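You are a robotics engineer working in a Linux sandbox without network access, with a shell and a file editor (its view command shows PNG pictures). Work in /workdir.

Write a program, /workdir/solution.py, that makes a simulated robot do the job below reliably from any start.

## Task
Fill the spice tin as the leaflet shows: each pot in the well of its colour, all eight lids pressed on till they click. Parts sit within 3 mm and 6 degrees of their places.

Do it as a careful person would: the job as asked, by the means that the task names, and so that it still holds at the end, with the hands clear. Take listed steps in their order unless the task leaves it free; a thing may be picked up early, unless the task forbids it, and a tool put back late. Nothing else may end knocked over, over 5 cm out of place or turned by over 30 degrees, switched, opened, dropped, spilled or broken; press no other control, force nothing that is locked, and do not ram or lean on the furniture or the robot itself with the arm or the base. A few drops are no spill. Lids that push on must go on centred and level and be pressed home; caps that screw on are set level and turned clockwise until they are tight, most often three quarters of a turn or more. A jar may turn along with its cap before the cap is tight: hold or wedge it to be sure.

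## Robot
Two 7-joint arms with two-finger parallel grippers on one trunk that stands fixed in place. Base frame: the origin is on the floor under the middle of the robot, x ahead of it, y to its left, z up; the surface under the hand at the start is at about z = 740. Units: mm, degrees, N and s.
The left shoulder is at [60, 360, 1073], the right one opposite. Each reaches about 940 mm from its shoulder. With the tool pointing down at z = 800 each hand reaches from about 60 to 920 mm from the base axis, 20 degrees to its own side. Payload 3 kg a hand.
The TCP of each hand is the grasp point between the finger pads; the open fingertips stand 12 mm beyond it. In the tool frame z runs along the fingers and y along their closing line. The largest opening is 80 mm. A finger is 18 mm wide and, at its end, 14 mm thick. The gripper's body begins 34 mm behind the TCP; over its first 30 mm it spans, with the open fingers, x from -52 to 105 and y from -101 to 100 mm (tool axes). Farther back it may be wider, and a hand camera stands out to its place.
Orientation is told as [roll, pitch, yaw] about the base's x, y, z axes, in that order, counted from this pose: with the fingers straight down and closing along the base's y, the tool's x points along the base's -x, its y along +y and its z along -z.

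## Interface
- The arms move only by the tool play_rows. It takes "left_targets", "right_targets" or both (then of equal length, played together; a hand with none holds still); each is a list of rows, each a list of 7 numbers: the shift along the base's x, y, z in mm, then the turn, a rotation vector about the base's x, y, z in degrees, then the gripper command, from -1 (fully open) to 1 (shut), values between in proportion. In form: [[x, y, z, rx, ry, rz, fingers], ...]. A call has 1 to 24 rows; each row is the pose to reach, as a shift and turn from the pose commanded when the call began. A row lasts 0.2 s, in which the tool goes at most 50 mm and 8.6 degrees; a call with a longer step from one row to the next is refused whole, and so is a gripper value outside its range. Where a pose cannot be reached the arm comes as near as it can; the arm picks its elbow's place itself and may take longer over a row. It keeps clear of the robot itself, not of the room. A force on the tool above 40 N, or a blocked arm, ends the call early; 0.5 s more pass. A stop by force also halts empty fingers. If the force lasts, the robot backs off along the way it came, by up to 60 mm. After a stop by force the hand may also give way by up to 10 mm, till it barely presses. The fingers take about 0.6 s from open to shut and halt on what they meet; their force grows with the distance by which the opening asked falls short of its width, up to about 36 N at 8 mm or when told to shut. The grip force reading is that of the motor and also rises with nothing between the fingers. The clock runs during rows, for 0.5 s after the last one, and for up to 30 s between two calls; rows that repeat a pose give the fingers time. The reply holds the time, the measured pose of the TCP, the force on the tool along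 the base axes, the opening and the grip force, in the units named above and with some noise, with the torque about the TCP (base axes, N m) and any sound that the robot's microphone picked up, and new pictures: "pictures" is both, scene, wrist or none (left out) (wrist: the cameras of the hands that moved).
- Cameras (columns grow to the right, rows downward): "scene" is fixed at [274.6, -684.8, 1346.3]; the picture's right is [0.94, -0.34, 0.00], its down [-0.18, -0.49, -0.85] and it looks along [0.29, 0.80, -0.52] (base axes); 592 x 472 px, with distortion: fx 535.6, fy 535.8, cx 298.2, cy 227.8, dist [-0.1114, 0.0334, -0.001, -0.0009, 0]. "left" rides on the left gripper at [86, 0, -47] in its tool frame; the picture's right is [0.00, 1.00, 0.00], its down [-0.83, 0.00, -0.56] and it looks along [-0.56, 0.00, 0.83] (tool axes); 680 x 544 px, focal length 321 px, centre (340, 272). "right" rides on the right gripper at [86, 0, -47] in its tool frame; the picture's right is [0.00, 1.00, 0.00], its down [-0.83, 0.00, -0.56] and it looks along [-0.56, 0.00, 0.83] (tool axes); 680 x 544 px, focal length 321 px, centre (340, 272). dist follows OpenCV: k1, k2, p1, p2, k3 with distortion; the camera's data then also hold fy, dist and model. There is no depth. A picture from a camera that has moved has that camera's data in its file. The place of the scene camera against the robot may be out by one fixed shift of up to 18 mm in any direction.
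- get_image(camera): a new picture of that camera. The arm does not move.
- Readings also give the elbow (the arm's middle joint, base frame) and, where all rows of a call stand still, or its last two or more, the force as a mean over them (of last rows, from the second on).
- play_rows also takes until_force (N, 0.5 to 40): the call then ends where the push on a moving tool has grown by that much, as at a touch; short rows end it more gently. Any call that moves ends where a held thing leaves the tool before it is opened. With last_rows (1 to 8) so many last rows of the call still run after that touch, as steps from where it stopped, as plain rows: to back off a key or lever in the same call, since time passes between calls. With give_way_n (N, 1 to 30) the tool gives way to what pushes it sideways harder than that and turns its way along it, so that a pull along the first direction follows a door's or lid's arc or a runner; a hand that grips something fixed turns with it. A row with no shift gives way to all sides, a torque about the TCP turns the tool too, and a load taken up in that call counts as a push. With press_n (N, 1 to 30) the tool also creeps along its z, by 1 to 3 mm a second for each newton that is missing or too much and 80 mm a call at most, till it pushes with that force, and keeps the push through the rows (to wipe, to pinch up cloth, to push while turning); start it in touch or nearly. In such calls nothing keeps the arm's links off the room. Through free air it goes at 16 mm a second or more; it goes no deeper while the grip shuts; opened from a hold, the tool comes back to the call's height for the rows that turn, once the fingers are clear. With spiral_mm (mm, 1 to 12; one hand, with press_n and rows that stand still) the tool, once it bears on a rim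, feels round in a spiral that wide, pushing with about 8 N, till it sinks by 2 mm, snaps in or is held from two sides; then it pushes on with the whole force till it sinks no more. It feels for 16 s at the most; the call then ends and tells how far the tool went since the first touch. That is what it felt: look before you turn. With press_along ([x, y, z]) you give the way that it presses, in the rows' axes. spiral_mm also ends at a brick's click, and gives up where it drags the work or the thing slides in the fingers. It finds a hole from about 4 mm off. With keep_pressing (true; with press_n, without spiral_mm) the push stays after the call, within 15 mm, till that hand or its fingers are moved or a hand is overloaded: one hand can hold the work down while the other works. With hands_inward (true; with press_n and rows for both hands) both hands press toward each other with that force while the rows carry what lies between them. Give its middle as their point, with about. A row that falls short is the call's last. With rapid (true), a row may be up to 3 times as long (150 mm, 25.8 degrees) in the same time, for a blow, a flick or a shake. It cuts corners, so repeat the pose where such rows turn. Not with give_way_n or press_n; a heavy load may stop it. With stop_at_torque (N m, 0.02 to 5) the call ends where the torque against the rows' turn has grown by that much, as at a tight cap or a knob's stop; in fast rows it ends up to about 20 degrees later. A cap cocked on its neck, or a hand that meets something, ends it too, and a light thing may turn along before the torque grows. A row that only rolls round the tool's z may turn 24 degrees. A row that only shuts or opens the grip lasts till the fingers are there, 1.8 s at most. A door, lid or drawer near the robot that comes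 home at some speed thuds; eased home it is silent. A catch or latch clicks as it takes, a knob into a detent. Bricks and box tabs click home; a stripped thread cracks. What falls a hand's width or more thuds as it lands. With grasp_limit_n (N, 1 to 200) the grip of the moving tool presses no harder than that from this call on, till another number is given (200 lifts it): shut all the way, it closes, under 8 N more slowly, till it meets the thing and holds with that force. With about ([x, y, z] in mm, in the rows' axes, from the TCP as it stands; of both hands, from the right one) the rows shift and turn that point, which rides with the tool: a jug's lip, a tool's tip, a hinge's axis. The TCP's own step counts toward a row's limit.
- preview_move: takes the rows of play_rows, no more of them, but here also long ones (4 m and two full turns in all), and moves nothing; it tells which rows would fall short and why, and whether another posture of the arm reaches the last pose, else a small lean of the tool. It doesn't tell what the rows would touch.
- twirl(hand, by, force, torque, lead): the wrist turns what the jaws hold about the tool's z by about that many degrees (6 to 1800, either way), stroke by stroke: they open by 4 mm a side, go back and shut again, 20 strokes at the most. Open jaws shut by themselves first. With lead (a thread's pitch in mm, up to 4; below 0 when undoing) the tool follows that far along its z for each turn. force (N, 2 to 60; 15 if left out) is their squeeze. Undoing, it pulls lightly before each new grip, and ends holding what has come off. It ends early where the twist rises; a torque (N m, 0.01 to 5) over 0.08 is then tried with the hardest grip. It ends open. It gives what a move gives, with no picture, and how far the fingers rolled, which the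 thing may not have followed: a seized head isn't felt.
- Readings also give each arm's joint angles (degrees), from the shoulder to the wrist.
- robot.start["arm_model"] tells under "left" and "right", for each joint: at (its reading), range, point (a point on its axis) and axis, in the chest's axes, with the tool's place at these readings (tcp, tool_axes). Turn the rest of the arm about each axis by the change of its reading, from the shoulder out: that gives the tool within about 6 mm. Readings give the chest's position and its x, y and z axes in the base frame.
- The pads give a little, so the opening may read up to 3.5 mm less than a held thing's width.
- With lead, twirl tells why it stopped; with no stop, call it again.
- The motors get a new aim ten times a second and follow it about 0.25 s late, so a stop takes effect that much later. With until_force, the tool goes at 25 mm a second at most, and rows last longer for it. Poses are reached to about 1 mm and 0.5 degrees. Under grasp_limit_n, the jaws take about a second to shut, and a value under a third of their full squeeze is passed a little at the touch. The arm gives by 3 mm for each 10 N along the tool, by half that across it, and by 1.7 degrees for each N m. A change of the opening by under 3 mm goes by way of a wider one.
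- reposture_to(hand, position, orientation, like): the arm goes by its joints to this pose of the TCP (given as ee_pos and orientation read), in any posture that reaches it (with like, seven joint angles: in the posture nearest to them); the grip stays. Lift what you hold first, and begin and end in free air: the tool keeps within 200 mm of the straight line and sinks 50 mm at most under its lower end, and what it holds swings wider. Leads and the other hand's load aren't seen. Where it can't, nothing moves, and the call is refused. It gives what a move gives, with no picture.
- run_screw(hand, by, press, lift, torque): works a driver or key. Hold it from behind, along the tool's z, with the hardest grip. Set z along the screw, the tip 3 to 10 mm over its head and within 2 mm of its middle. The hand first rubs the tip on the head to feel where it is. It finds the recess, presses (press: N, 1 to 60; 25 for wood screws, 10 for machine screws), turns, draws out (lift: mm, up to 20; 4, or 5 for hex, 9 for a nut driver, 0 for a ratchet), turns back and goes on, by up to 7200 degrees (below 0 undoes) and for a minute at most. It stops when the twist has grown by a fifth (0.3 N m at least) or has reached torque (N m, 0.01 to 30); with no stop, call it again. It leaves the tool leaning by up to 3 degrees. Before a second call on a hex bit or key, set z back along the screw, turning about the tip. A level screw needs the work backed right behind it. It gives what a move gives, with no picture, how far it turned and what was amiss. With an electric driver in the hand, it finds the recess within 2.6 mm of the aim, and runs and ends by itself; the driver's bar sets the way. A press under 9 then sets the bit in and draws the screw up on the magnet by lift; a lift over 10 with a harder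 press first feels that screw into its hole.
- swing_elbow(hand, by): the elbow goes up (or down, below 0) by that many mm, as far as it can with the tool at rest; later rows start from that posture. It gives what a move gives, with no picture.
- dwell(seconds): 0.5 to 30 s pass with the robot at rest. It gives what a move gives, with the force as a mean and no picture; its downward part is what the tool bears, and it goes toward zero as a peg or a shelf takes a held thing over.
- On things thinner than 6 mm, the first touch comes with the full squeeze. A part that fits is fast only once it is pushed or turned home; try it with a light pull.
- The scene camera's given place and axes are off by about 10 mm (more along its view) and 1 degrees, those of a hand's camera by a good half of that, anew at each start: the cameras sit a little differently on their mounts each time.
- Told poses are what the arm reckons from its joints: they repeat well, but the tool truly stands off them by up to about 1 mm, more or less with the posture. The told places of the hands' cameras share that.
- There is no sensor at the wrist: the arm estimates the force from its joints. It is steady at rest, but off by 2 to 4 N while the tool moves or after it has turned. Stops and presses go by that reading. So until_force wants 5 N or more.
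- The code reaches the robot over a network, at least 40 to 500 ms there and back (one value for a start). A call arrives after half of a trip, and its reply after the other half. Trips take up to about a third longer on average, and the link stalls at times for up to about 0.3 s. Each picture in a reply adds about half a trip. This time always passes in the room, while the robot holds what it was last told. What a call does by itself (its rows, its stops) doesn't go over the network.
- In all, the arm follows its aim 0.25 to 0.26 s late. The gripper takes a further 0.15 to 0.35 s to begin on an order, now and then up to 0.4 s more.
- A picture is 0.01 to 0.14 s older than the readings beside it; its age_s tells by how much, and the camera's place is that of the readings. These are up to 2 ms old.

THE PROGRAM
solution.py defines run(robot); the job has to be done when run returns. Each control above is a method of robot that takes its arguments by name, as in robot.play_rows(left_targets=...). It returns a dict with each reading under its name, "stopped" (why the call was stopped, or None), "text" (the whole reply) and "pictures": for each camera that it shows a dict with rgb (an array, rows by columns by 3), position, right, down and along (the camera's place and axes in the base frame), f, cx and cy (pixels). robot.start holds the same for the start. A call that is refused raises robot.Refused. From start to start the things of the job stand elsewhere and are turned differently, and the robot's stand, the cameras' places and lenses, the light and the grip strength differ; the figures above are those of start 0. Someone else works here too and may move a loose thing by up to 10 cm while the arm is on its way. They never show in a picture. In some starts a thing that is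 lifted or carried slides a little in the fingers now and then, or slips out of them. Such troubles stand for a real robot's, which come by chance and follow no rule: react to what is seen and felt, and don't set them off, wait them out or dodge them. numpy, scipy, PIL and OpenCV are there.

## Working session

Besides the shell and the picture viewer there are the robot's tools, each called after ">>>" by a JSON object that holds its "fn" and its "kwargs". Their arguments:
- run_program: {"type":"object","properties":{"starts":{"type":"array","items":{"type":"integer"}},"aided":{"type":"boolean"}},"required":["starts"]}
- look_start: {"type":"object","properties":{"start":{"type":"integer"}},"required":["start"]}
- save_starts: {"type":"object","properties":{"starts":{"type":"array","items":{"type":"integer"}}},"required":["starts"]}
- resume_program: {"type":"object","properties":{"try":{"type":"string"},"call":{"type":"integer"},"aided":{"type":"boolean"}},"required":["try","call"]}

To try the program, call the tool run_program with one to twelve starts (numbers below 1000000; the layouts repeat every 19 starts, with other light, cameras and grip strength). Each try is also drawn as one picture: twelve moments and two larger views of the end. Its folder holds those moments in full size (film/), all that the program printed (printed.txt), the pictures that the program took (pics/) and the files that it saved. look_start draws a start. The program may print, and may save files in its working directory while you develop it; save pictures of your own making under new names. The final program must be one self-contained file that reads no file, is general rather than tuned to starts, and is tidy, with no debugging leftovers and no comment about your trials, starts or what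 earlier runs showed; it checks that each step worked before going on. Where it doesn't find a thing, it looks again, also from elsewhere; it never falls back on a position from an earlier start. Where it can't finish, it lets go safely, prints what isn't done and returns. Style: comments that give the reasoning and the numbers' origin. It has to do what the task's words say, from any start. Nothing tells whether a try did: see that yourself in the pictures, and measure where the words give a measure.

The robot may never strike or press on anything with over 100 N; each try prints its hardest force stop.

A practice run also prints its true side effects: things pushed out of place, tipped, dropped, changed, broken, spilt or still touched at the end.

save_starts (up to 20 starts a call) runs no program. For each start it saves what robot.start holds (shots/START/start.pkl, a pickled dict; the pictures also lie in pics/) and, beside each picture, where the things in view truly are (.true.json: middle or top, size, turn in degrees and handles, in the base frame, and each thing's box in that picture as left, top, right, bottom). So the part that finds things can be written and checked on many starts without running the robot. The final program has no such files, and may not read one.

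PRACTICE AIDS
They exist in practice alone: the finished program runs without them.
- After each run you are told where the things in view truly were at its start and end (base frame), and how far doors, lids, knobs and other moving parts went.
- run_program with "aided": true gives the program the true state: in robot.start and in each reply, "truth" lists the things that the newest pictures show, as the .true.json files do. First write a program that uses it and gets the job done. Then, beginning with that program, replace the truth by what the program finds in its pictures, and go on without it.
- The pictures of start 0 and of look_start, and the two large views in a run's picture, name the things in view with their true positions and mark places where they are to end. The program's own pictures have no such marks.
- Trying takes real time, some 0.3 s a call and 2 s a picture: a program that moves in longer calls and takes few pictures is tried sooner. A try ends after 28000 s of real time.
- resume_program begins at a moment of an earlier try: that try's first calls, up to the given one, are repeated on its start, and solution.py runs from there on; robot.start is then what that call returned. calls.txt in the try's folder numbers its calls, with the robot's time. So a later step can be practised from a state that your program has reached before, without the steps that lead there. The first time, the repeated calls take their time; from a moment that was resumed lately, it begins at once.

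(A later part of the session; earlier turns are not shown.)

```bash
cd /workdir && cat src/d_plan.py src/e_arm.py
```

```text
# ------------------------------------------------------------------------------ planning

SHOULDERS = {"left": np.array([60.0, 360, 1073]), "right": np.array([60.0, -360, 1073])}
SIDES = {"left": 1, "right": -1}
ROOMY = 12.0        # a clearance beyond which more is no better


def hull_points(corners, spacing):
    """Points on the bottom and the sides of a piece given by its lower and upper rectangle."""
    corners = np.array(corners, float)

    def between(a, b):
        return np.linspace(a, b, int(np.ceil(np.linalg.norm(b - a, axis=-1).max() / spacing)) + 1)
    sides = [between(a, b) for level in between(corners[:4], corners[4:]) for a, b in zip(level, np.roll(level, 1, 0))]
    bottom = between(between(corners[0], corners[1]), between(corners[3], corners[2])).reshape(-1, 3)
    return np.unique(np.vstack([*sides, bottom]), axis=0)


# Palm, cable box, camera and its stalk, each drawn 3 wider and 1 lower than measured.
BODY_PIECES = [slab(-23, 23, -104, 104, 33) + slab(-23, 23, -104, 104, 80),
               slab(25, 55, -21, 21, 44) + slab(25, 55, -21, 21, 83),
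               slab(-111, -69, -16, 16, 47) + slab(-111, -69, -16, 16, 82),
               slab(-72, -28, -9, 9, 68) + slab(-72, -28, -9, 9, 69),
               slab(-35, 35, -104, 104, 88) + slab(-35, 35, -104, 104, 100)]
FINGER_POINTS = np.vstack([hull_points(piece, 5) for piece in finger_pieces(0.01)])
BODY_POINTS = np.vstack([hull_points(piece, 8) for piece in BODY_PIECES])


def hand_points(R, p, gaps):
    """Surface points of the hand for each of many poses and openings."""
    fingers = FINGER_POINTS + np.multiply.outer(gaps / 2, np.sign(FINGER_POINTS) * Y)
    R = np.swapaxes(R, 1, 2)
    return np.concatenate([fingers @ R, BODY_POINTS @ R], 1) + p[:, None]


def distance_to(thing, points, girth=0.0):
    """How far points (or level discs) are from the thing; what is under it counts as inside."""
    x, y, inner, outer, _, top = thing.shape.solids.T[:, :, None]
    px, py, pz = thing.pose.local(points).T
    radial = np.hypot(px - x, py - y)
    sideways = np.maximum(radial - outer, inner - radial) - girth
    return np.maximum(np.maximum(sideways, pz - top).min(0), -pz - 12)


def clearance(R, p, gaps, things, room=None):
    """The hand's least distance from the things and the room, for each of many poses."""
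    points = hand_points(R, p, gaps)
    least = np.full(len(p), ROOMY)
    if room:
        least = np.minimum(least, room.clearance(points).min(1))
    ceiling = max(thing.middle[2] + thing.shape.height for thing in things) + ROOMY
    owner, points = np.nonzero(points[..., 2] < ceiling)[0], points[points[..., 2] < ceiling]
    for thing in things:
        span = thing.shape.radius + 2 * ROOMY
        if apart(p.T, thing.middle).min() < span + 130:
            top = thing.shape.height + ROOMY
            near = (points @ thing.pose.R[:, 2] < thing.pose.p @ thing.pose.R[:, 2] + top)
            near[near] = apart(points[near].T, thing.middle) < span
            np.minimum.at(least, owner[near], distance_to(thing, points[near]))
    return least


def wrist_turn(side, yaw, p):
    """The last joint's angle (range -209 to 119) at which the hand has this yaw at this place."""
    return wrap(SIDES[side] * (yaw - heading((p - SHOULDERS[side]).T)) + 45) - 45


def strain(side, R, p, things=()):
    """The cost of many hand poses for one arm: infinite where it cannot take them."""
    axis = R[:, :, 2]
    # By the arm model, the wrist lies 207 up the hand's axis and 88 from there toward the
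    # shoulder, and gets 719 from the shoulder at the most.
    flange = p + 207 * axis
    back = SHOULDERS[side] - flange
    wrist = flange + 88 * unit(back - axis * (back * axis).sum(1, keepdims=True))
    stretch = np.linalg.norm(wrist - SHOULDERS[side], axis=1)
    twist = wrist_turn(side, heading((R[:, 0, 0] + R[:, 1, 1], R[:, 1, 0] - R[:, 0, 1])), p)
    possible = (stretch < 712) & (stretch > 240) & (twist > -188) & (twist < 98) & (axis[:, 2] > 0.6)
    for thing in things:
        possible &= distance_to(thing, wrist - 70 * Z, girth=90) > 0
    return np.where(possible, (np.maximum(stretch - 690, 0) / 14) ** 2 + (twist / 150) ** 2, np.inf)


class Grasps:
    """The ways to hold a shape, as arrays of hand poses in its frame.

    A hold is (point between the pads, lowest level for the fingertips, width, turns of the hand
    about the part's axis, greatest lean, reluctance). The hand leans only about its closing
    line, so that the pads stay flat on the part.
    """

    def __init__(self, shape, *holds):
        rows = []
        for point, lowest, width, spins, most, reluctance in holds:
            for lean, spin in itertools.product(range(-most, most + 1, 5), spins):
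                R, a = turn(spin * Z) @ turn(lean * Y), np.radians(abs(lean))
                p = point + R[:, 2] * (FINGERTIP + (lowest - point[2] + 9 * np.sin(a)) / np.cos(a))
                rows.append((R, p, float(width), lean, reluctance + abs(lean) / 9 + (lean / 20) ** 2))
        columns = [np.array(column) for column in zip(*rows)]
        fits = clearance(columns[0], columns[1], columns[2] + 4, [Thing("", shape, Pose())]) > 1.2
        self.R, self.p, self.width, self.lean, self.cost = (column[fits] for column in columns)

    def pose(self, i):
        return Pose(self.p[i], self.R[i])


ALL_ROUND = range(0, 360, 4)


def measure_grasps(shape):
    """By the handle if possible, else by the bowl, above the 4 mm ring that it goes into."""
    top, radius = shape.height, shape.tubes[0, 3]
    return Grasps(shape, ((0, 0, top - 1), 5.5, 2 * radius, ALL_ROUND, 45, 3),
                  *[((x, 0, top - 1), top - 7, 10, (0, 180), 35, x / 50) for x in (36, 48, 60, 76)])


GRASPS = {POT: Grasps(POT, ((0, 0, 32), 25, 50, ALL_ROUND, 25, 0)),
          POT_LID: Grasps(POT_LID, ((0, 0, 21.5), 10.5, 16, ALL_ROUND, 25, 0)),
          PLATE: Grasps(PLATE, ((0, 0, 18), 6, 22, ALL_ROUND, 20, 0)),
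          BIG_LID: Grasps(BIG_LID, ((0, 0, 42), 31, 30, ALL_ROUND, 20, 0)),
          PURPLE: measure_grasps(PURPLE), STEEL: measure_grasps(STEEL)}
WIDE, NARROW = 18.0, 5.0        # how much wider than the part the fingers open: at ease, and when cramped


def pot_drop(lean):
    """The palm would meet the tin's rim: a pot is let go this high, already inside its well's ring."""
    return 5.5 + 0.32 * abs(lean)


def costs(R, p, gaps, things, room):
    """For each arm, the cost of many hand poses: strain, and nearness to anything."""
    by_side = {side: strain(side, R, p, things) for side in SIDES}
    usable = np.isfinite(np.minimum(*by_side.values()))
    nearness = np.full(len(p), np.inf)
    if usable.any():
        free = clearance(R[usable], p[usable], gaps[usable], things, room)
        nearness[usable] = np.where(free > 0.8, 8 / np.maximum(free, 0.8), np.inf)
    return {side: value + nearness for side, value in by_side.items()}


def grasp_costs(thing, things, room, in_well=False):
    """The costs of all grasps of the thing where it is."""
    grasps = GRASPS[thing.shape]
    p = thing.pose.apply(grasps.p) + in_well * np.outer(pot_drop(grasps.lean), Z)
    return costs(thing.pose.R @ grasps.R, p, grasps.width + NARROW, things, room)


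def best_carry(shape, here, there):
    """The cheapest (cost, side, grasp) that serves at both ends; a round part may end at any turn."""
    grasps, options = GRASPS[shape], []
    for side in SIDES:
        arrival = there[side].copy()
        if shape.round:
            for lean in np.unique(grasps.lean):
                arrival[grasps.lean == lean] = arrival[grasps.lean == lean].min()
        total = here[side] + arrival + grasps.cost
        options.append((total.min(), side, total.argmin()))
    return min(options)


# -------------------------------------------------------------------------------- motion

TRAVEL_LEVEL = BOARD + RIM + 14         # hand and load stay above this on their way


class Setback(Exception):
    """A step did not work out; the job can go on after a fresh look."""


class Arm:
    def __init__(self, robot, side, readings):
        self.robot, self.side, self.readings = robot, side, readings    # both arms share the readings
        self.mount = NOMINAL_MOUNT
        self.opening = 80.0             # as commanded
        self.load = None                # the held thing, with its pose in the hand

    @property
    def pose(self):
        angles = self.readings[self.side + "_orientation"]
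        return Pose(self.readings[self.side + "_ee_pos"], Rotation.from_euler("xyz", angles, degrees=True).as_matrix())

    @property
    def gap(self):
        return self.readings[self.side + "_finger_gap"]

    def look(self):
        reply = self.robot.get_image(camera=self.side)
        return View(reply["pictures"][self.side], self.pose.p, self.gap, self.mount)

    def play(self, poses, **options):
        """One call of rows. They count from the measured pose, which also takes out any sag."""
        start = self.pose
        rows = [[*map(float, np.r_[pose.p - start.p, turn_vector(pose.R @ start.R.T)]), 1 - self.opening / 40]
                for pose in poses]
        try:
            self.readings.update(self.robot.play_rows(**{self.side + "_targets": rows}, **options))
        except self.robot.Refused as refusal:
            raise Setback(f"a move was refused ({refusal})") from refusal
        if self.load and self.gap < 2:
            name, self.load = self.load.name, None
            raise Setback(f"the {name} left the fingers")

    def set_opening(self, opening):
        self.opening = float(min(opening, 80))
        self.play([self.pose] * 2)

    def path(self, start, end, step):
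        """Rows on the straight line, turning the way that the last joint has room for."""
        def angles(pose):
            yaw = heading(pose.p - SHOULDERS[self.side]) + SIDES[self.side] * wrist_turn(self.side, pose.yaw, pose.p)
            return np.r_[turn_vector(pose.R @ turn(-yaw * Z))[:2], yaw]
        first, last = angles(start), angles(end)
        count = int(max(np.linalg.norm(end.p - start.p) / step, np.linalg.norm(last - first) / 7)) + 1
        return [Pose(p, turn(a * (1, 1, 0)) @ turn(a * Z))
                for p, a in zip(np.linspace(start.p, end.p, count + 1), np.linspace(first, last, count + 1))][1:]

    def move(self, *waypoints):
        """Through free air, more slowly with a load."""
        rows = [row for start, end in zip((self.pose, *waypoints), waypoints)
                for row in self.path(start, end, 25 if self.load else 40)]
        for i in range(0, len(rows), 12):
            self.play(rows[i:i + 12] + rows[-1:] * (i + 12 >= len(rows)))
            if self.readings["stopped"]:
                raise Setback(f"the {self.side} arm was stopped ({self.readings['stopped']})")
            if len(rows) > 4:
                self.keep_elbow_up()
        if np.linalg.norm(self.pose.p - rows[-1].p) > 5:
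            raise Setback(f"the {self.side} arm fell short")

    def keep_elbow_up(self):
        """Left to itself the elbow drifts sideways, where it could meet the wall."""
        shoulder = SHOULDERS[self.side]
        sideways = towards(heading(self.pose.apply(207 * Z) - shoulder) + 90)
        if abs((self.readings[self.side + "_elbow"] - shoulder) @ sideways) > 55:
            with contextlib.suppress(self.robot.Refused):
                self.readings.update(self.robot.swing_elbow(hand=self.side, by=150))

    def over(self, pose):
        """The pose raised, if need be, until hand and load are above the tin."""
        low = hand_points(pose.R[None], pose.p[None], np.array([max(self.gap, self.opening)]))[..., 2].min()
        if self.load:
            low = min(low, (pose @ self.load.pose).apply(self.load.shape.points)[:, 2].min())
        return pose.shifted(max(TRAVEL_LEVEL - low, 0) * Z)

    def travel(self, pose):
        """Straight up, then across to above the pose."""
        self.move(self.over(self.pose), self.over(pose))

    def feel_to(self, pose, force=8, step=5):
        """Go slowly toward the pose and stop at a touch; return how much of the way is left."""
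        way = np.linalg.norm(pose.p - self.pose.p)
        self.play(self.path(self.pose, pose, max(step, way / 23)), until_force=force)
        return np.linalg.norm(pose.p - self.pose.p)

    def park(self):
        home = Pose((360, SIDES[self.side] * 370, 1080))
        if np.linalg.norm(self.pose.p - home.p) > 10:
            self.travel(home)
```

```bash
cd /workdir && cat src/f_job.py; cat dev/debug_tail.py
```

```text
# ------------------------------------------------------------------------------- the job

PARTS = {"inner plate": PLATE, "big lid": BIG_LID, "purple measure": PURPLE, "steel measure": STEEL}
BIG_LID_SEAT = 66.0


class Slot:
    """A place in the tin for a thing of this name, as a pose in the tin's frame."""

    def __init__(self, name, shape, at, label=None):
        self.name, self.shape, self.seat, self.label = name, shape, Pose(at), label or name
        self.thing = None               # set once a part is seen to sit there


class Job:
    def __init__(self, robot):
        readings = dict(robot.start)
        self.arms = {side: Arm(robot, side, readings) for side in SIDES}
        self.tin = self.room = self.tin_home = None
        self.tin_in_doubt = False
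        self.loose = []                 # the parts found so far that are not in their places
        self.pots = [Slot(name, POT, at + WELL_FLOOR * Z, name + " pot") for name, at in WELLS.items()]
        self.lids = [Slot("pot lid", POT_LID, pot.seat.p + LID_SEAT * Z, pot.label + "'s lid") for pot in self.pots]
        self.plate = Slot("inner plate", PLATE, LEDGE * Z)
        self.measures = [Slot("purple measure", PURPLE, (*PURPLE_RING, LEDGE + PLATE_TOP)),
                         Slot("steel measure", STEEL, (*STEEL_RING, LEDGE + PLATE_TOP))]
        self.big_lid = Slot("big lid", BIG_LID, BIG_LID_SEAT * Z)
        self.slots = [*self.pots, *self.lids, self.plate, *self.measures, self.big_lid]

    # What is where

    def seated(self):
        return [slot.thing.at(self.tin.pose @ slot.seat) for slot in self.slots if slot.thing]

    def others(self, thing=None):
        return [other for other in (self.tin, *self.seated(), *self.loose) if other is not thing]

    def use(self, side):
        """That arm, with the other one out of its way."""
        for arm in self.arms.values():
            if arm.side != side:
                arm.park()
        self.active = self.arms[side]
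        return self.active

    # Looking

    def get_bearings(self):
        """Calibrate both cameras and find tin and board, from high above the table's near edge."""
        views = []
        for spread in (0, 60):
            for side, sign in SIDES.items():
                arm, own = self.use(side), []
                arm.set_opening(80)
                for x, y, z, pitch in ((500, 300, 1120, 10), (560, 240, 1080, 22), (560, 100, 1100, 5)):
                    arm.travel(Pose((x + spread, sign * (y - spread), z), turn(pitch * Y)))
                    own.append(arm.look())
                self.calibrate(arm, own)
                views += own
            for tin in search([TIN], views):
                self.tin = Thing("tin", TIN, turned_by_colour(tin, nearest_views(views, tin.middle)).pose)
                self.room, self.tin_home = Room(views, tin), tin.pose.p
                return views
        raise Setback("the tin is not to be seen")

    def calibrate(self, arm, views):
        mount, value = find_mount(views)
        if value < LIKELY:
            raise Setback(f"the {arm.side} camera does not show its fingers")
        arm.mount = mount
        for view in views:
            view.set_mount(mount)

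    def scan(self, points, times, views=()):
        """Take pictures until each point is in so many of them, counting the given ones."""
        def sees(view):
            sight = view.camera.p - points
            return view.shows(points, [self.tin]) & (np.linalg.norm(sight, axis=1) < np.minimum(430, 1.5 * sight[:, 2]))

        lacking = np.full(len(points), times) - sum(sees(view) for view in views)
        poses = [Pose((x, y, 990), turn(yaw * Z) @ turn(pitch * Y))
                 for x in range(480, 841, 60) for y in self.room.middle[1] + np.arange(-420, 421, 70)
                 for yaw, pitch in ((0, 20), (0, 0), (0, -15), (-75, 0), (75, 0))]
        R, p = np.array([pose.R for pose in poses]), np.array([pose.p for pose in poses])
        options = []
        for side, cost in costs(R, p, np.full(len(p), 80), [self.tin], self.room).items():
            arm = self.arms[side]
            arm.set_opening(80)
            trial = arm.look()
            for i in np.flatnonzero(cost < 2):
                trial.camera = poses[i] @ arm.mount
                options.append((side, poses[i], sees(trial)))
        chosen = []
        while options:
            side, pose, seen = max(options, key=lambda option: lacking.clip(0) @ option[2] / (1 + abs(option[1].yaw) / 300))
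            if lacking.clip(0) @ seen < 0.015 * len(points):
                break
            chosen.append((side, pose))
            lacking -= seen
            options = [option for option in options if apart(option[1].p, pose.p) > 1]
        fresh = []
        for side, pose in sorted(chosen, key=lambda entry: (entry[0], entry[1].p[1])):
            self.use(side).travel(pose)
            fresh.append(self.arms[side].look())
        return [*views, *fresh]

    def table_points(self):
        (x, y), (half_x, half_y) = self.room.middle, self.room.SIZE / 2
        return np.array(list(itertools.product(np.arange(x - half_x - 100, x + half_x + 10, 30),
                                               np.arange(y - half_y - 80, y + half_y + 90, 30), [BOARD + 15])))

    def missing(self):
        """The empty slots for which no part is known."""
        spare, slots = [thing.name for thing in self.loose], []
        for slot in self.slots:
            if not slot.thing:
                if slot.name in spare:
                    spare.remove(slot.name)
                else:
                    slots.append(slot)
        return slots

    def take_stock(self, views, **options):
        """Add the missing parts that these views show: large ones first, as they bear small circles."""
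        for large in (True, False):
            slots = [slot for slot in self.missing() if (slot.shape.radius > 90) == large]
            found = search([slot.shape for slot in slots], views, self.others(), **options)
            for thing in found:
                thing.name = next(slot.name for slot in slots if slot.shape is thing.shape)
            name_pots([thing for thing in found if thing.shape is POT],
                      [slot.name for slot in slots if slot.shape is POT], views, self.others())
            self.loose += found

    def find_missing(self, near=None):
        """Search round where something was last, in the tin too; failing that, the whole table."""
        points = self.table_points()
        for area in ([] if near is None else [points[apart(points.T, near) < 140]]) + [points]:
            if self.missing() and len(area):
                views = self.scan(area, 3)
                self.track_tin(views)
                self.take_stock(views)
                self.take_stock(views, levels=BOARD + np.array([18, 42, 66, 90]))

    def filled_tin(self):
        """The tin with all that sits in it, as one thing."""
        def gathered(kind):
            return np.vstack([getattr(TIN, kind)] + [getattr(slot.shape, kind) + tube(0, *slot.seat.p[[2, 2]], 0, slot.seat.p)
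                                                     for slot in self.slots if slot.thing])
        return Thing("tin", Shape(gathered("tubes"), gathered("blocks")), self.tin.pose)

    def track_tin(self, views, others=()):
        """Bring the tin's pose up to date; say whether it was seen about where it was."""
        views = nearest_views(views, self.tin.middle, count=3)
        seen = fit(self.filled_tin(), views, others, (5, 5, 0.5, 0, 0, 5), widths=(7, 5, 3, 2, 1.5, 1.5))
        if support(seen, views, others) < 0.3:
            return False
        self.tin.pose = seen.pose
        return True

    def inspect_tin(self, arm):
        """Two close views of the tin; if it has been moved, it is sought again."""
        views = []
        out = heading(self.tin.pose.p - SHOULDERS[arm.side])
        back = max(30, apart(self.tin.pose.p, SHOULDERS[arm.side]) - 770)
        arm.set_opening(80)
        for yaw in (-35, 35):
            arm.travel(upright(self.tin.pose.p - back * towards(out) + 190 * Z, out + yaw))
            views.append(arm.look())
        if not self.track_tin(views):
            points = self.table_points()
            views = self.scan(points[apart(points.T, self.tin.pose.p) < 200], 2, views)
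            found = search([self.filled_tin().shape], views)
            if not found:
                raise Setback("the tin is not to be seen")
            if not self.plate.thing:
                filled = [slot.name for slot in self.pots if slot.thing]
                found[0] = turned_by_colour(found[0], nearest_views(views, found[0].middle), filled)
            self.tin.pose = found[0].pose
        self.tin_in_doubt = False
        return views

    def recheck(self, thing, views):
        """Refine a loose thing's pose in close views; say whether it is still about there."""
        others = self.others(thing)
        poses = [thing.pose.shifted((dx, dy, 0)) for dx in np.arange(-6, 6.1, 0.75) for dy in np.arange(-6, 6.1, 0.75)]
        seen = fit(best_of(thing, poses, views, others), views, others,
                   FLAT if thing.pose.tilt < 0.1 else (3, 3, 0.2, 0.5, 0.5, 3))
        if support(seen, views, others) < 0.4:
            return False
        thing.pose = seen.pose
        return True

    def check_load(self, arm, view):
        """Refine the load's pose in the hand. Between the pads it can only slide and swing."""
        held = arm.load.at(view.hand @ arm.load.pose)
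        held = fit(held, [view], (), (3, 0.3, 3, 0.3, 5, 0.3), (8, 6, 4, 3, 2, 2), view.hand.R)
        arm.load.pose = view.hand.inverse() @ held.pose
        return support(held, [view])

    # Planning

    def plan(self, thing, slot):
        """The arm, the grasp and, if the slot cannot be served from where the thing is, a stopover."""
        others = self.others(thing)
        here = grasp_costs(thing, others, self.room)
        there = grasp_costs(thing.at(self.tin.pose @ slot.seat), others, self.room, thing.shape is POT)
        cost, side, grasp = best_carry(thing.shape, here, there)
        best = cost, side, grasp, None
        if cost > 10 and all(min(table.min() for table in end.values()) < np.inf for end in (here, there)):
            for pose in self.stopovers(thing):
                between = grasp_costs(thing.at(pose), others, self.room)
                first, side, grasp = best_carry(thing.shape, here, between)
                cost = max(first, best_carry(thing.shape, between, there)[0]) + 4
                if cost < best[0]:
                    best = cost, side, grasp, pose
        return best

    def stopovers(self, thing):
        """A few free, level places for the thing that both arms reach, the handiest first."""
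        shape, others = thing.shape, self.others(thing)
        footprint = shape.points[::5] * (1, 1, 0)
        places = []
        for yaw in (thing.pose.yaw,) if shape.round else range(0, 360, 45):
            options = []
            for x, y in itertools.product(range(420, 760, 20), range(-200, 401, 25)):
                pose = upright((x, y, BOARD), yaw)
                outside = self.room.off_board(pose.apply(footprint))
                if outside.max() > -6:
                    if outside.min() < 20 or outside.max() > 190:
                        continue
                    pose = pose.at_height(TABLE)
                free = min(distance_to(other, pose.apply(footprint)).min() for other in others
                           if other is self.tin or other in self.loose)
                if free > 15:
                    reach = max(apart(pose.p, shoulder) for shoulder in SHOULDERS.values())
                    options.append((max(reach - 680, 0) - 2 * min(free, 100) + 0.1 * apart(pose.p, thing.pose.p), x, y, pose))
            places += [option[-1] for option in sorted(options)[:1]]
        return places

    # Handling

    def pick(self, arm, thing, grasp):
        """Look closely, grip and check the grip."""
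        grasps = GRASPS[thing.shape]
        hold, width = grasps.pose(grasp), grasps.width[grasp]
        hand = thing.pose @ hold
        gaps = width + np.linspace(WIDE, NARROW, 6)
        free = clearance(np.tile(hand.R, (6, 1, 1)), np.tile(hand.p, (6, 1)), gaps, self.others(), self.room)
        arm.set_opening(gaps[np.argmax(np.minimum(free, 2.5).round(1))])
        way_out = unit(Z - hand.R[2, 1] * hand.R[:, 1])         # as upright as the pads allow
        arm.travel(hand.shifted(90 * way_out))
        views = [arm.look()]
        if not self.recheck(thing, views):
            raise Setback(f"the {thing.name} is not where it was")
        if arm.feel_to((thing.pose @ hold).shifted(32 * way_out)) > 3:
            raise Setback(f"something is in the way to the {thing.name}")
        views.insert(0, arm.look())
        if not self.recheck(thing, views[:1]) or not self.recheck(thing, views):
            raise Setback(f"the {thing.name} is not where it was")
        if arm.feel_to(thing.pose @ hold, step=3) > 3:
            raise Setback(f"the hand touched something at the {thing.name}")
        arm.set_opening(0)
        if not -4.5 < arm.gap - width < 2:                      # the pads give by up to 3.5
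            raise Setback(f"the fingers missed the {thing.name}")
        arm.load = thing.at(arm.pose.inverse() @ thing.pose)

    def hand_for(self, arm, thing, goal):
        """The best hand pose that brings the load to the goal, at any turn if it is round."""
        spins = ALL_ROUND if thing.shape.round else (0,)
        poses = [goal @ upright((0, 0, 0), spin) @ arm.load.pose.inverse() for spin in spins]
        R, p = np.array([pose.R for pose in poses]), np.array([pose.p for pose in poses])
        cost = costs(R, p, np.full(len(p), arm.gap + NARROW), self.others(thing), self.room)[arm.side]
        if cost.min() == np.inf:
            raise Setback(f"the {thing.name} cannot be put there as it is held")
        return upright((0, 0, 0), spins[cost.argmin()])

    def let_go(self, arm, thing):
        thing.pose, arm.load = arm.pose @ arm.load.pose, None
        arm.set_opening(arm.gap + NARROW)
        arm.move(arm.over(arm.pose.shifted(75 * Z)))

    def set_down(self, arm, thing, place):
        place = place @ self.hand_for(arm, thing, place)
        arm.travel(place @ arm.load.pose.inverse())
        self.check_load(arm, arm.look())
        hand = place @ arm.load.pose.inverse()
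        arm.move(arm.over(hand))
        arm.feel_to(hand.shifted(10 * Z))
        arm.feel_to(hand.shifted(-1 * Z), force=6, step=1.5)
        self.let_go(arm, thing)
        thing.pose = place

    def put_in(self, arm, thing, slot):
        """Aim by two pictures that show both load and tin, lower, press a lid home and let go."""
        seat = slot.seat.shifted(pot_drop(arm.load.pose.tilt) * Z) if slot.shape is POT else slot.seat
        seat = seat @ self.hand_for(arm, thing, self.tin.pose @ seat)

        def aim(above):
            return (self.tin.pose @ seat @ arm.load.pose.inverse()).shifted(above * Z)

        arm.travel(aim(60))
        views = []
        for above in (24, 0):
            views.append(arm.look())
            self.check_load(arm, views[-1])
            held = arm.load.at(views[-1].hand @ arm.load.pose)
            if slot.shape.radius < 90 and not self.track_tin(views[-1:], [held]):
                self.tin_in_doubt = True
                raise Setback("the tin is not where it was")
            if above and arm.feel_to(aim(above)) > 3:
                raise Setback(f"the {slot.label} met something on its way in")
        arm.move(aim(20))
        if slot.shape in (POT_LID, BIG_LID):
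            arm.feel_to(aim(-6), force=14 if slot.shape is POT_LID else 30, step=1.5)
            done = "snap" in arm.readings["text"]
        else:
            done = arm.feel_to(aim(0), force=7, step=1.5) < 3
        if not done:
            raise Setback(f"the {slot.label} did not go home")
        self.let_go(arm, thing)
        arm.set_opening(80)
        self.sits_in(slot, [arm.look()])
        slot.thing = thing
        self.loose.remove(thing)

    def sits_in(self, slot, views):
        """Whether the views show a part in the slot."""
        self.track_tin(views, [Thing("", slot.shape, self.tin.pose @ slot.seat)])
        due = Thing("", slot.shape, self.tin.pose @ slot.seat)
        others = [self.tin, *self.seated()]
        seen = fit(due, views, others, (2, 2, 1, 2, 2, 2), (6, 4, 3, 2))
        self.last = seen, due, support(seen, views, others), support(due, views, others)
        return True

    def room_for(self, thing, slot):
        """The nearest place to which the tin could be slid so that the hand gets at the thing."""
        start, best = self.tin.pose, (np.inf, None)
        for distance, angle in itertools.product((45, 70, 95), (180, 150, 210, 120, 240)):
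            if best[0] < distance / 10 + 5:
                break
            place = start.shifted(distance * towards(angle))
            way = np.linspace(start.p, place.p, 6)[1:]
            if self.room.off_board(place.p) > -101 or any(distance_to(other, way, 100).min() < 4 for other in self.loose):
                continue
            self.tin.pose = place
            cost = self.plan(thing, slot)[0] + distance / 10
            if cost < best[0]:
                best = cost, place.p
        self.tin.pose = start
        return best[1]

    def slide_tin(self, to):
        """By the knob of the inner plate, which sits inside the wall and keyed to it."""
        plate = Thing("inner plate", PLATE, self.tin.pose @ self.plate.seat)
        by = (to - self.tin.pose.p) * (1, 1, 0)
        riding = [self.tin, *self.seated()]
        here = grasp_costs(plate, self.others(), self.room)
        there = grasp_costs(plate.at(plate.pose.shifted(by)),
                            self.loose + [other.at(other.pose.shifted(by)) for other in riding], self.room)
        cost, side, grasp = best_carry(PLATE, here, there)
        if cost == np.inf:
            raise Setback("the tin cannot be slid there")
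        arm = self.use(side)
        arm.set_opening(32)
        hand = plate.pose @ GRASPS[PLATE].pose(grasp)
        arm.travel(hand.shifted(70 * Z))
        self.tin_in_doubt = True
        if not self.track_tin([arm.look()]):
            raise Setback("the tin is not where it was")
        if arm.feel_to(self.tin.pose @ self.plate.seat @ GRASPS[PLATE].pose(grasp)) > 3:
            raise Setback("the hand touched something at the plate's knob")
        arm.set_opening(0)
        start = arm.pose
        arm.feel_to(start.shifted(by), force=20)
        self.tin.pose = self.tin.pose.shifted((arm.pose.p - start.p) * (1, 1, 0))
        arm.set_opening(30)
        arm.move(arm.pose.shifted(70 * Z))
        self.inspect_tin(arm)

    def choose(self, slot):
        """The part for the slot. The lids farthest from the left arm go to the wells nearest the right."""
        things = sorted((thing for thing in self.loose if thing.name == slot.name),
                        key=lambda thing: -apart(thing.pose.p, SHOULDERS["left"]))
        slots = sorted((other for other in self.slots if other.name == slot.name and not other.thing),
                       key=lambda other: apart(self.tin.pose.apply(other.seat.p), SHOULDERS["right"]))
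        return things[min(slots.index(slot), len(things) - 1)] if things else None

    def advance(self, thing, slot):
        """One step that brings the thing nearer to its slot."""
        cost, side, grasp, stopover = self.plan(thing, slot)
        if cost > 18 and slot in self.measures:
            place = self.room_for(thing, slot)
            if place is not None:
                return self.slide_tin(place)
        if cost == np.inf:
            raise Setback(f"the hand cannot get at the {slot.label}")
        arm = self.use(side)
        if slot.shape.radius > 90 and not stopover:         # once held, it hides the tin
            self.inspect_tin(arm)
        self.pick(arm, thing, grasp)
        if stopover:
            self.set_down(arm, thing, stopover)
        else:
            self.put_in(arm, thing, slot)

    def free_hands(self, thing):
        """After a setback: put down what is still held, and lift the hands clear."""
        for arm in self.arms.values():
            for place in self.stopovers(thing) if arm.load else ():
                with contextlib.suppress(Setback):
                    if arm.load:
                        self.set_down(arm, thing, place)
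            if not arm.load and arm.opening < arm.gap + 1:
                arm.set_opening(arm.gap + NARROW)
            arm.move(arm.over(arm.pose))

    def fill(self, slot):
        last_seen = None
        for _ in range(7):
            thing = None
            try:
                if self.tin_in_doubt:
                    self.inspect_tin(self.use("left"))
                if last_seen is not None or not self.choose(slot):
                    self.find_missing(last_seen)
                thing, last_seen = self.choose(slot), None
                if not thing:
                    return False
                self.advance(thing, slot)
            except Setback as setback:
                print(f"{slot.label}: {setback}"[:90])
                self.free_hands(thing)
                if thing in self.loose:
                    self.loose.remove(thing)
                    last_seen = self.active.pose.p
            if slot.thing:
                return True
        return False

    def run(self):
        views = self.get_bearings()
        views = self.scan(self.table_points(), 3, views)
        self.track_tin(views)
        self.take_stock(views)
        self.find_missing()

        def far_first(slots):
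            return sorted(slots, key=lambda slot: -self.tin.pose.apply(slot.seat.p)[0])
        inside = [self.pots[0], *far_first(self.pots[1:]), *far_first(self.lids), self.plate, *self.measures]
        if all(map(self.fill, inside)):
            if apart(self.tin.pose.p, self.tin_home) > 20:
                self.slide_tin(self.tin_home)
            self.fill(self.big_lid)
        for arm in self.arms.values():
            arm.park()


def run(robot):
    Job(robot).run()


# ---- DEV ONLY ----
import pickle as _pk, time as _time, traceback as _tb
np.set_printoptions(suppress=True, precision=1, linewidth=250)
_LOG = []; _N = [0]; _TRUTH = [None]; _R = [None]
def log(*a):
    with open('log.txt', 'a') as f: print(f"[{_R[0]['time_s'] if _R[0] else 0:.0f}]", *a, file=f)
_MID = {TIN: (0,0,38), PLATE: (0,0,10.3), BIG_LID: (0,0,23.5), POT: (0,0,19), POT_LID: (0,0,12), PURPLE: (34,0,7.4), STEEL: (37,0,5.4)}
def _err(th):
    if not _TRUTH[0]: return ''
    c = th.pose.apply(_MID[th.shape]); key = {TIN:'spice tin',PLATE:'plate',BIG_LID:'big',POT:' pot',POT_LID:'pot lid',PURPLE:'purple',STEEL:'steel'}[th.shape]
    T = [t for t in _TRUTH[0] if key in t['name'] and np.linalg.norm(c - t['centre']) < 30]
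    if not T: return 'err -'
    t = min(T, key=lambda t: np.linalg.norm(c - t['centre']))
    return f"err {c - t['centre']} tilt {th.pose.tilt:.1f}/{t['tilt']}" + ('' if th.shape.round else f" dyaw {wrap(th.pose.yaw - t['yaw']):.1f}")
def _P(p): return f"{p.p} y{p.yaw:.1f} t{p.tilt:.1f}"
def _look(self):
    reply = self.robot.get_image(camera=self.side); _TRUTH[0] = reply.get('truth'); _N[0] += 1
    v = View(reply["pictures"][self.side], self.pose.p, self.gap, self.mount); v.n = _N[0]
    pic = dict(reply["pictures"][self.side]); pic['rgb'] = cv2.imencode('.jpg', pic['rgb'], [1, 97, cv2.IMWRITE_JPEG_SAMPLING_FACTOR, cv2.IMWRITE_JPEG_SAMPLING_FACTOR_444])[1]
    J = _JOB[0]; S = lambda t: (t.name, t.pose.p, t.pose.R)
    _pk.dump(dict(pic=pic, tcp=self.pose.p, gap=self.gap, mount=(self.mount.p, self.mount.R), truth=_TRUTH[0], side=self.side,
                  load=S(self.load) if self.load else None, world=[S(t) for t in J.others()] if J.tin else [], done=[bool(s.thing) for s in J.slots]), open(f'v{_N[0]:03d}.pkl', 'wb'))
    return v
Arm.look = _look
_JOB = [None]
def _wrap(cls, name, before=None, after=None):
    if not hasattr(cls, name): return
    f = getattr(cls, name)
    def g(self, *a, **k):
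        if before: before(self, *a, **k)
        try: r = f(self, *a, **k)
        except Setback as e:
            if not hasattr(e, 'told'): e.told = 1; log('!! SETBACK in', name, str(e)[:150])
            raise
        if after: after(self, r, *a, **k)
        return r
    setattr(cls, name, g)
def _init(self, r, *a): _JOB[0] = self; _R[0] = self.arms['left'].readings
_wrap(Job, '__init__', after=_init)
def _played(self, r, poses, **k):
    R = self.readings
    extra = [l[:110] for l in R['text'].split('\n') if not l.startswith(('left_','right_','chest','time_s','left joints','right joints'))]
    if R['left_elbow'][1] > 470 and R['left_ee_pos'][1] < 500: log('!! elbow', R['left_elbow'])
    extra = [e for e in extra if not e.startswith(('stops so', 'hardest'))]
    if extra: log('    play', self.side[0], k, 'left', poses[-1].p - self.pose.p, 'F', R[self.side + '_force'], 'gap', self.gap, extra)
_wrap(Arm, 'play', after=_played)
_wrap(Job, 'plan', after=lambda s, r, th, slot: log('PLAN', slot.label, _P(th.pose), f'cost {r[0]:.1f}', r[1], 'lean', GRASPS[th.shape].lean[r[2]], 'w', GRASPS[th.shape].width[r[2]], 'via ' + _P(r[3]) if r[3] else ''))
_wrap(Job, 'recheck', after=lambda s, r, th, views: log('  recheck', [v.n for v in views], r, f'{support(th, views, s.others(th)):.2f}', _P(th.pose), _err(th)))
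def _cl(s, r, arm, view):
    h = arm.load.at(view.hand @ arm.load.pose); log('  load', view.n, f'{support(h, [view]):.2f}', arm.load.pose.p, 'axis', np.degrees(arm.load.pose.R[:2, 2]), 'gap', arm.gap, _err(h))
_wrap(Job, 'check_load', after=_cl)
_wrap(Job, 'pick', after=lambda s, r, arm, th, g: log('  picked', r, arm.load and (arm.load.pose.p, np.degrees(arm.load.pose.R[:2, 2])), arm.gap, np.int32(arm.readings[arm.side + '_joint angles'])))
_SUP = [0]; _support = support
def support(*a, **k):
    _SUP[0] = _support(*a, **k); return _SUP[0]
_wrap(Job, 'track_tin', after=lambda s, r, views, *a: log('  tin', [v.n for v in views][-3:], r, f'{_SUP[0]:.2f}', _P(s.tin.pose), _err(s.tin)))
_wrap(Job, 'take_stock', after=lambda s, r, views, **k: log('STOCK', views[0].n, views[-1].n, k, 'missing', [x.label for x in s.missing()], [(t.name, _P(t.pose)) for t in s.loose if t.pose.tilt > .1]))
_wrap(Job, 'find_missing', before=lambda s, *a, **k: log('!! FIND', [x.label for x in s.missing()], a))
_wrap(Job, 'sits_in', after=lambda s, r, slot, views: log('  sits', slot.label, views[0].n, r, s.last[0].middle - s.last[1].middle, f'tilt {s.last[0].pose.tilt:.1f} sup {s.last[2]:.2f} {s.last[3]:.2f}', _err(s.last[0])))
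_wrap(Job, 'slide_tin', before=lambda s, to: log('SLIDE', to - s.tin.pose.p))
_run = run
def run(robot):
    t = _time.process_time()
    try: _run(robot)
    except BaseException: log(_tb.format_exc()); print(_tb.format_exc()[-300:])
    log('END', [s.label for s in _JOB[0].slots if not s.thing], f'cpu {_time.process_time() - t:.0f} pics {_N[0]}')
```

```bash
cd /workdir && ls runs | tail -5; grep -n "lid" runs/011_start12/log.txt | head -20; echo; awk '/PLAN.*lid/{f=1} f' runs/011_start12/log.txt | head -40 | cut -c1-260
```

```text
008_start37
009_start12
010_start10
011_start0
011_start12
2:[63] STOCK 1 22 {} missing [] [('pot lid', '[ 517.4 -422.1  747.3] y0.1 t12.1')]
65:[278] STOCK 52 54 {} missing [] [('pot lid', '[ 517.4 -422.1  747.3] y0.1 t12.1')]
66:[278] STOCK 52 54 {'levels': array([770., 794., 818., 842.])} missing [] [('pot lid', '[ 517.4 -422.1  747.3] y0.1 t12.1')]
89:[340] PLAN chilli pot's lid [435.  460.9 740. ] y-0.0 t0.0 cost 2.5 left lean 0 w 16.0 
99:[380] !! FIND ["cumin pot's lid"] (array([753.2,  18.9, 879.3]),)
101:[403] STOCK 71 77 {} missing ["cumin pot's lid"] [('pot lid', '[ 517.4 -422.1  747.3] y0.1 t12.1')]
102:[403] STOCK 71 77 {'levels': array([770., 794., 818., 842.])} missing ["cumin pot's lid"] [('pot lid', '[ 517.4 -422.1  747.3] y0.1 t12.1')]
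104:[467] STOCK 80 93 {} missing ["cumin pot's lid"] [('pot lid', '[ 517.4 -422.1  747.3] y0.1 t12.1')]
105:[467] STOCK 80 93 {'levels': array([770., 794., 818., 842.])} missing ["cumin pot's lid"] [('pot lid', '[ 517.4 -422.1  747.3] y0.1 t12.1')]
106:[467] PLAN chilli pot's lid [556.5 267.  752. ] y0.0 t0.0 cost 2.5 left lean 0 w 16.0 
117:[531] !! FIND ["dal pot's lid", "cumin pot's lid"] (array([438.2, 199.9, 854.3]),)
119:[539] STOCK 101 103 {} missing ["cumin pot's lid"] [('pot lid', '[ 517.4 -422.1  747.3] y0.1 t12.1')]
120:[539] STOCK 101 103 {'levels': array([770., 794., 818., 842.])} missing ["cumin pot's lid"] [('pot lid', '[ 517.4 -422.1  747.3] y0.1 t12.1')]
122:[589] STOCK 106 119 {} missing ["cumin pot's lid"] [('pot lid', '[ 517.4 -422.1  747.3] y0.1 t12.1')]
123:[589] STOCK 106 119 {'levels': array([770., 794., 818., 842.])} missing ["cumin pot's lid"] [('pot lid', '[ 517.4 -422.1  747.3] y0.1 t12.1')]
124:[589] PLAN chilli pot's lid [440.2 198.3 740. ] y0.0 t0.0 cost 2.5 left lean 0 w 16.0 
135:[654] !! FIND ["dal pot's lid", "cumin pot's lid"] (array([439.4, 200.3, 854.7]),)
137:[662] STOCK 127 129 {} missing ["cumin pot's lid"] [('pot lid', '[ 517.4 -422.1  747.3] y0.1 t12.1')]
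138:[662] STOCK 127 129 {'levels': array([770., 794., 818., 842.])} missing ["cumin pot's lid"] [('pot lid', '[ 517.4 -422.1  747.3] y0.1 t12.1')]
140:[712] STOCK 132 145 {} missing ["cumin pot's lid"] [('pot lid', '[ 517.4 -422.1  747.3] y0.1 t12.1')]

[340] PLAN chilli pot's lid [435.  460.9 740. ] y-0.0 t0.0 cost 2.5 left lean 0 w 16.0 
[350]   recheck [65] True 0.60 [434.3 461.4 740. ] y-0.0 t0.0 err [ 0.3 -0.6  0. ] tilt 0.0/0
[353]   recheck [66] True 0.49 [434.3 461.7 740. ] y-0.0 t0.0 err [ 0.3 -0.3  0. ] tilt 0.0/0
[353]   recheck [66, 65] True 0.59 [434.4 461.5 740. ] y-0.0 t0.0 err [ 0.4 -0.5  0. ] tilt 0.0/0
[358]   picked None (array([  0.4,  -0.2, -22.7]), array([-0.1,  0.2])) 15.6 [ -4  19  -6 154  18   6 -12]
[365]   load 67 0.45 [  0.2  -0.1 -21.8] axis [-3.6  0.3] gap 15.6 err [-1.3  0.   0.7] tilt 3.3/1
[365]   tin [67] True 0.77 [688.1  13.8 752.1] y4.5 t0.0 err [ 0.1 -0.2  0.1] tilt 0.0/0 dyaw -0.5
[367]   load 68 0.54 [  0.1  -0.2 -22. ] axis [-3.1  0.4] gap 15.6 err [-1.5  0.3  0.7] tilt 0.1/3
[367]   tin [68] True 0.72 [687.9  14.1 752.2] y4.4 t0.0 err [-0.1  0.1  0.2] tilt 0.0/0 dyaw -0.6
[373]     play l {'until_force': 14} left [-0.5  0.3 -6.9] F [-3.8, 1.3, 10.1] gap 15.6 ['heard: snap']
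[380] !! FIND ["cumin pot's lid"] (array([753.2,  18.9, 879.3]),)
[403]   tin [75, 76, 77] True 0.72 [687.8  13.4 751.9] y4.4 t0.0 err [-0.2 -0.6 -0.1] tilt 0.0/0 dyaw -0.6
[403] STOCK 71 77 {} missing ["cumin pot's lid"] [('pot lid', '[ 517.4 -422.1  747.3] y0.1 t12.1')]
[403] STOCK 71 77 {'levels': array([770., 794., 818., 842.])} missing ["cumin pot's lid"] [('pot lid', '[ 517.4 -422.1  747.3] y0.1 t12.1')]
[467]   tin [91, 92, 93] True 0.71 [688.   13.  752.2] y4.4 t0.0 err [-0.  -1.   0.2] tilt 0.0/0 dyaw -0.6
[467] STOCK 80 93 {} missing ["cumin pot's lid"] [('pot lid', '[ 517.4 -422.1  747.3] y0.1 t12.1')]
[467] STOCK 80 93 {'levels': array([770., 794., 818., 842.])} missing ["cumin pot's lid"] [('pot lid', '[ 517.4 -422.1  747.3] y0.1 t12.1')]
[467] PLAN chilli pot's lid [556.5 267.  752. ] y0.0 t0.0 cost 2.5 left lean 0 w 16.0 
[494]   recheck [94] True 0.66 [555.8 267.4 752. ] y-0.0 t0.0 err [-0.2 -0.6  0. ] tilt 0.0/0
[497]   recheck [95] True 0.45 [556.8 267.6 752. ] y-0.0 t0.0 err [ 0.8 -0.4  0. ] tilt 0.0/0
[497]   recheck [95, 94] True 0.61 [555.8 267.5 752. ] y0.0 t0.0 err [-0.2 -0.5  0. ] tilt 0.0/0
[501]   picked None (array([  0.8,  -0.3, -22.7]), array([0.1, 0.2])) 15.4 [  4  26   5 134  -7  18   4]
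[506]   load 96 0.45 [  0.4  -0.  -22.7] axis [1.5 0.2] gap 15.4 err [-0.3 -0.5  0.4] tilt 1.4/0
[506]   tin [96] True 0.73 [688.   13.9 752. ] y4.5 t0.0 err [ 0.  -0.1  0. ] tilt 0.0/0 dyaw -0.5
[508]   load 97 0.48 [  0.3   0.  -22.7] axis [1.6 0.2] gap 15.4 err [-0.5 -0.4  0.9] tilt 0.1/2
[508]   tin [97] True 0.70 [687.8  13.8 752.2] y4.4 t0.0 err [-0.2 -0.2  0.2] tilt 0.0/0 dyaw -0.6
[512]     play l {'until_force': 14} left [ -0.5  -0.1 -23.9] F [0.6, -0.5, 0.7] gap 15.3 ['stopped in row 9 (left hand): the force on the tool changed by as much as was asked; the commanded pose now li']
[516]   load 98 0.47 [ -0.3   0.1 -22.7] axis [3.3 0.2] gap 15.4 err [ 0.1 -0.1  0.2] tilt 1.7/1
[531] !! FIND ["dal pot's lid", "cumin pot's lid"] (array([438.2, 199.9, 854.3]),)
[539]   tin [101, 102, 103] True 0.68 [688.1  12.8 752.5] y4.6 t0.0 err [ 0.1 -1.2  0.5] tilt 0.0/0 dyaw -0.4
[539] STOCK 101 103 {} missing ["cumin pot's lid"] [('pot lid', '[ 517.4 -422.1  747.3] y0.1 t12.1')]
[539] STOCK 101 103 {'levels': array([770., 794., 818., 842.])} missing ["cumin pot's lid"] [('pot lid', '[ 517.4 -422.1  747.3] y0.1 t12.1')]
[589]   tin [117, 118, 119] True 0.72 [688.1  12.9 751.9] y4.4 t0.0 err [ 0.1 -1.1 -0.1] tilt 0.0/0 dyaw -0.6
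[589] STOCK 106 119 {} missing ["cumin pot's lid"] [('pot lid', '[ 517.4 -422.1  747.3] y0.1 t12.1')]
[589] STOCK 106 119 {'levels': array([770., 794., 818., 842.])} missing ["cumin pot's lid"] [('pot lid', '[ 517.4 -422.1  747.3] y0.1 t12.1')]
[589] PLAN chilli pot's lid [440.2 198.3 740. ] y0.0 t0.0 cost 2.5 left lean 0 w 16.0 
[617]   recheck [120] True 0.67 [439.8 199.  740. ] y0.0 t0.0 err [-0.2  0.   0. ] tilt 0.0/0
[620]   recheck [121] True 0.51 [439.8 199.2 740. ] y0.0 t0.0 err [-0.2  0.2  0. ] tilt 0.0/0
[620]   recheck [121, 120] True 0.65 [439.8 199.1 740. ] y0.0 t0.0 err [-0.2  0.1  0. ] tilt 0.0/0
[624]   picked None (array([  0.7,  -0.3, -21.9]), array([ 0.2, -0.2])) 15.6 [  8  21   9 150 -22   8  15]
```

```bash
cd /workdir && cat dev/dv.py; ls runs/011_start12 | head -20; sed -n 1,5p runs/011_start12/calls.txt | cut -c1-300
```

```text
import sys; sys.path.insert(0,'/workdir/dev')
from sol import *
import pickle
from PIL import Image
np.set_printoptions(suppress=True,linewidth=200,precision=2)
def raw(s,n): return pickle.load(open(f'/workdir/data/{s}/{n}.pkl','rb'))
def load(s,n,mount=NOMINAL_MOUNT):
    d=raw(s,n); v=View(d['pic'],d['pose'][0],d.get('gap',80),mount); v.truth=d['truth']; return v
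def draw(v,things,c=None,hw=60,size=450,others=(),flip=True,dots=True,txt=''):
    if c is None: uv=np.array([340,272.]); k=size/680
    else: uv=v.project(np.array(c,float)); k=size/2/(hw*v.focal/v.camera.local(c)[2])
    s=-k if flip else k
    M=np.array([[s,0,size/2-s*uv[0]],[0,s,size/2-s*uv[1]]])
    im=cv2.warpAffine(v.rgb,M,(size,size),flags=cv2.INTER_CUBIC); im=(255*(im/255.)**.75).astype(np.uint8)
    for j,t in enumerate(things if dots else []):
        P=outline(t,v,[o for o in others if o is not t])[0]
        if len(P):
          for q in v.project(t.pose.apply(P))@M[:,:2].T+M[:,2]:
            cv2.circle(im,(int(q[0]*4),int(q[1]*4)),4,[(255,0,0),(0,255,0),(0,255,255),(255,0,255),(255,255,0),(0,0,255)][j%6],-1,cv2.LINE_AA,2)
    if txt: cv2.putText(im,txt,(4,16),0,.5,(255,255,0))
    return im
def tile(T,cols,out='/tmp/a.png'):
    T=list(T)
    while len(T)%cols: T.append(T[0]*0)
    Image.fromarray(np.vstack([np.hstack(T[i:i+cols]) for i in range(0,len(T),cols)])).save(out)
def mload(s,n):
    return load(s,n,Pose(*pickle.load(open('/workdir/dev/mounts.pkl','rb'))[s,raw(s,n)['hand'][0]]))
SURVEY=[f's{h}{i}' for h in 'lr' for i in range(6)]+['hl','hr']
def truths(s):
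    T={}
    for n in SURVEY+['t0','t1','t2']:
        for t in raw(s,n)['truth']: T[t['name'],round(t['centre'][0]/1),round(t['centre'][1]/1)]=t
    U=[]
    for t in T.values():
        if not any(u['name']==t['name'] and apart(u['centre'],t['centre'])<5 for u in U): U.append(t)
    return U
calls.txt
film
film.png
log.txt
pics
printed.txt
solution.py
v001.pkl
v002.pkl
v003.pkl
v004.pkl
v005.pkl
v006.pkl
v007.pkl
v008.pkl
v009.pkl
v010.pkl
v011.pkl
v012.pkl
v013.pkl
1 2.4 s play_rows
2 3.3 s play_rows
3 5.1 s play_rows
4 5.1 s get_image
5 6.9 s play_rows
```

```bash
cd /workdir && cat runs/011_start12/printed.txt | head; grep -n " 3[67][0-9]\.[0-9] s" runs/011_start12/calls.txt; grep -h "play" runs/011_start*/log.txt | cut -c1-420 | head -8
```

```text
mustard pot: the mustard is not where it was
chilli pot's lid: the left arm fell short
chilli pot's lid: the chilli pot's lid did not go home
chilli pot's lid: the chilli pot's lid did not go home
chilli pot's lid: the chilli pot's lid did not go home
chilli pot's lid: the chilli pot's lid did not go home
chilli pot's lid: the chilli pot's lid did not go home
chilli pot's lid: the chilli pot's lid did not go home
221:221 360.7 s play_rows
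222:222 363.6 s play_rows
223:223 365.0 s play_rows
224:224 365.0 s get_image
225:225 367.3 s play_rows
226:226 367.3 s get_image
227:227 368.4 s play_rows
228:228 372.6 s play_rows
229:229 374.3 s play_rows
230:230 375.5 s play_rows
231:231 376.6 s play_rows
232:232 377.6 s play_rows
233:233 378.5 s play_rows
234:234 379.5 s play_rows
[403]     play l {'until_force': 14} left [-0.7  0.1 -6.7] F [-6.4, 1.0, 11.2] gap 15.3 ['heard: snap']
[581]     play l {'until_force': 14} left [ -0.9   0.3 -24.4] F [-0.1, -0.9, -0.6] gap 15.5 ['stopped in row 8 (left hand): the force on the tool changed by as much as was asked; the commanded pose now li']
[595]     play l {'until_force': 6} left [-0.2  0.3 -1.8] F [0.3, 0.2, -0.1] gap 15.5 ['stopped in row 8 (left hand): the force on the tool changed by as much as was asked; the commanded pose now li']
[753]     play l {'until_force': 14} left [ -1.   -0.1 -24.1] F [0.8, 0.1, 0.5] gap 15.5 ['stopped in row 8 (left hand): the force on the tool changed by as much as was asked; the commanded pose now li']
[767]     play l {'until_force': 6} left [ 0.2 -0.2 -1.6] F [-0.5, 0.4, -0.2] gap 15.5 ['stopped in row 7 (left hand): the force on the tool changed by as much as was asked; the commanded pose now li']
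[916]     play l {'until_force': 14} left [ -0.3  -0.5 -24.2] F [-1.1, 0.0, 1.2] gap 15.5 ['stopped in row 8 (left hand): the force on the tool changed by as much as was asked; the commanded pose now li']
[1086]     play l {'until_force': 14} left [ -0.4   0.3 -24. ] F [0.8, 0.1, 0.4] gap 15.5 ['stopped in row 9 (left hand): the force on the tool changed by as much as was asked; the commanded pose now li']
[1258]     play l {'until_force': 14} left [ -0.8   0.1 -23.9] F [-0.2, 0.5, 0.5] gap 15.5 ['stopped in row 9 (left hand): the force on the tool changed by as much as was asked; the commanded pose now li']
```

```bash
cd /workdir && grep -rh "commanded pose now" runs/*/printed.txt runs/*/*.txt 2>/dev/null | awk '{ if (length($0)>230) print }' | grep -o "stopped in row.*" | sort | uniq | awk 'length($0)>120' | head -8 | cut -c1-400; ls runs
```

```text
stopped in row 10 (left hand): the force on the tool changed by as much as was asked; the commanded pose now lies on the row's line, as far along as the tool got ["stopped in row 10 (left hand): the force on the tool changed by as much as was asked; the commanded pose now lies on the row's line, as far along as the tool got"]
002_start14
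003_start14
004_start14
005_start14
006_start1
006_start10
007_start19
007_start20
007_start21
007_start22
007_start23
007_start24
007_start25
007_start26
007_start27
007_start28
008_start29
008_start30
008_start31
008_start32
008_start33
008_start34
008_start35
008_start36
008_start37
009_start12
010_start10
011_start0
011_start12
```

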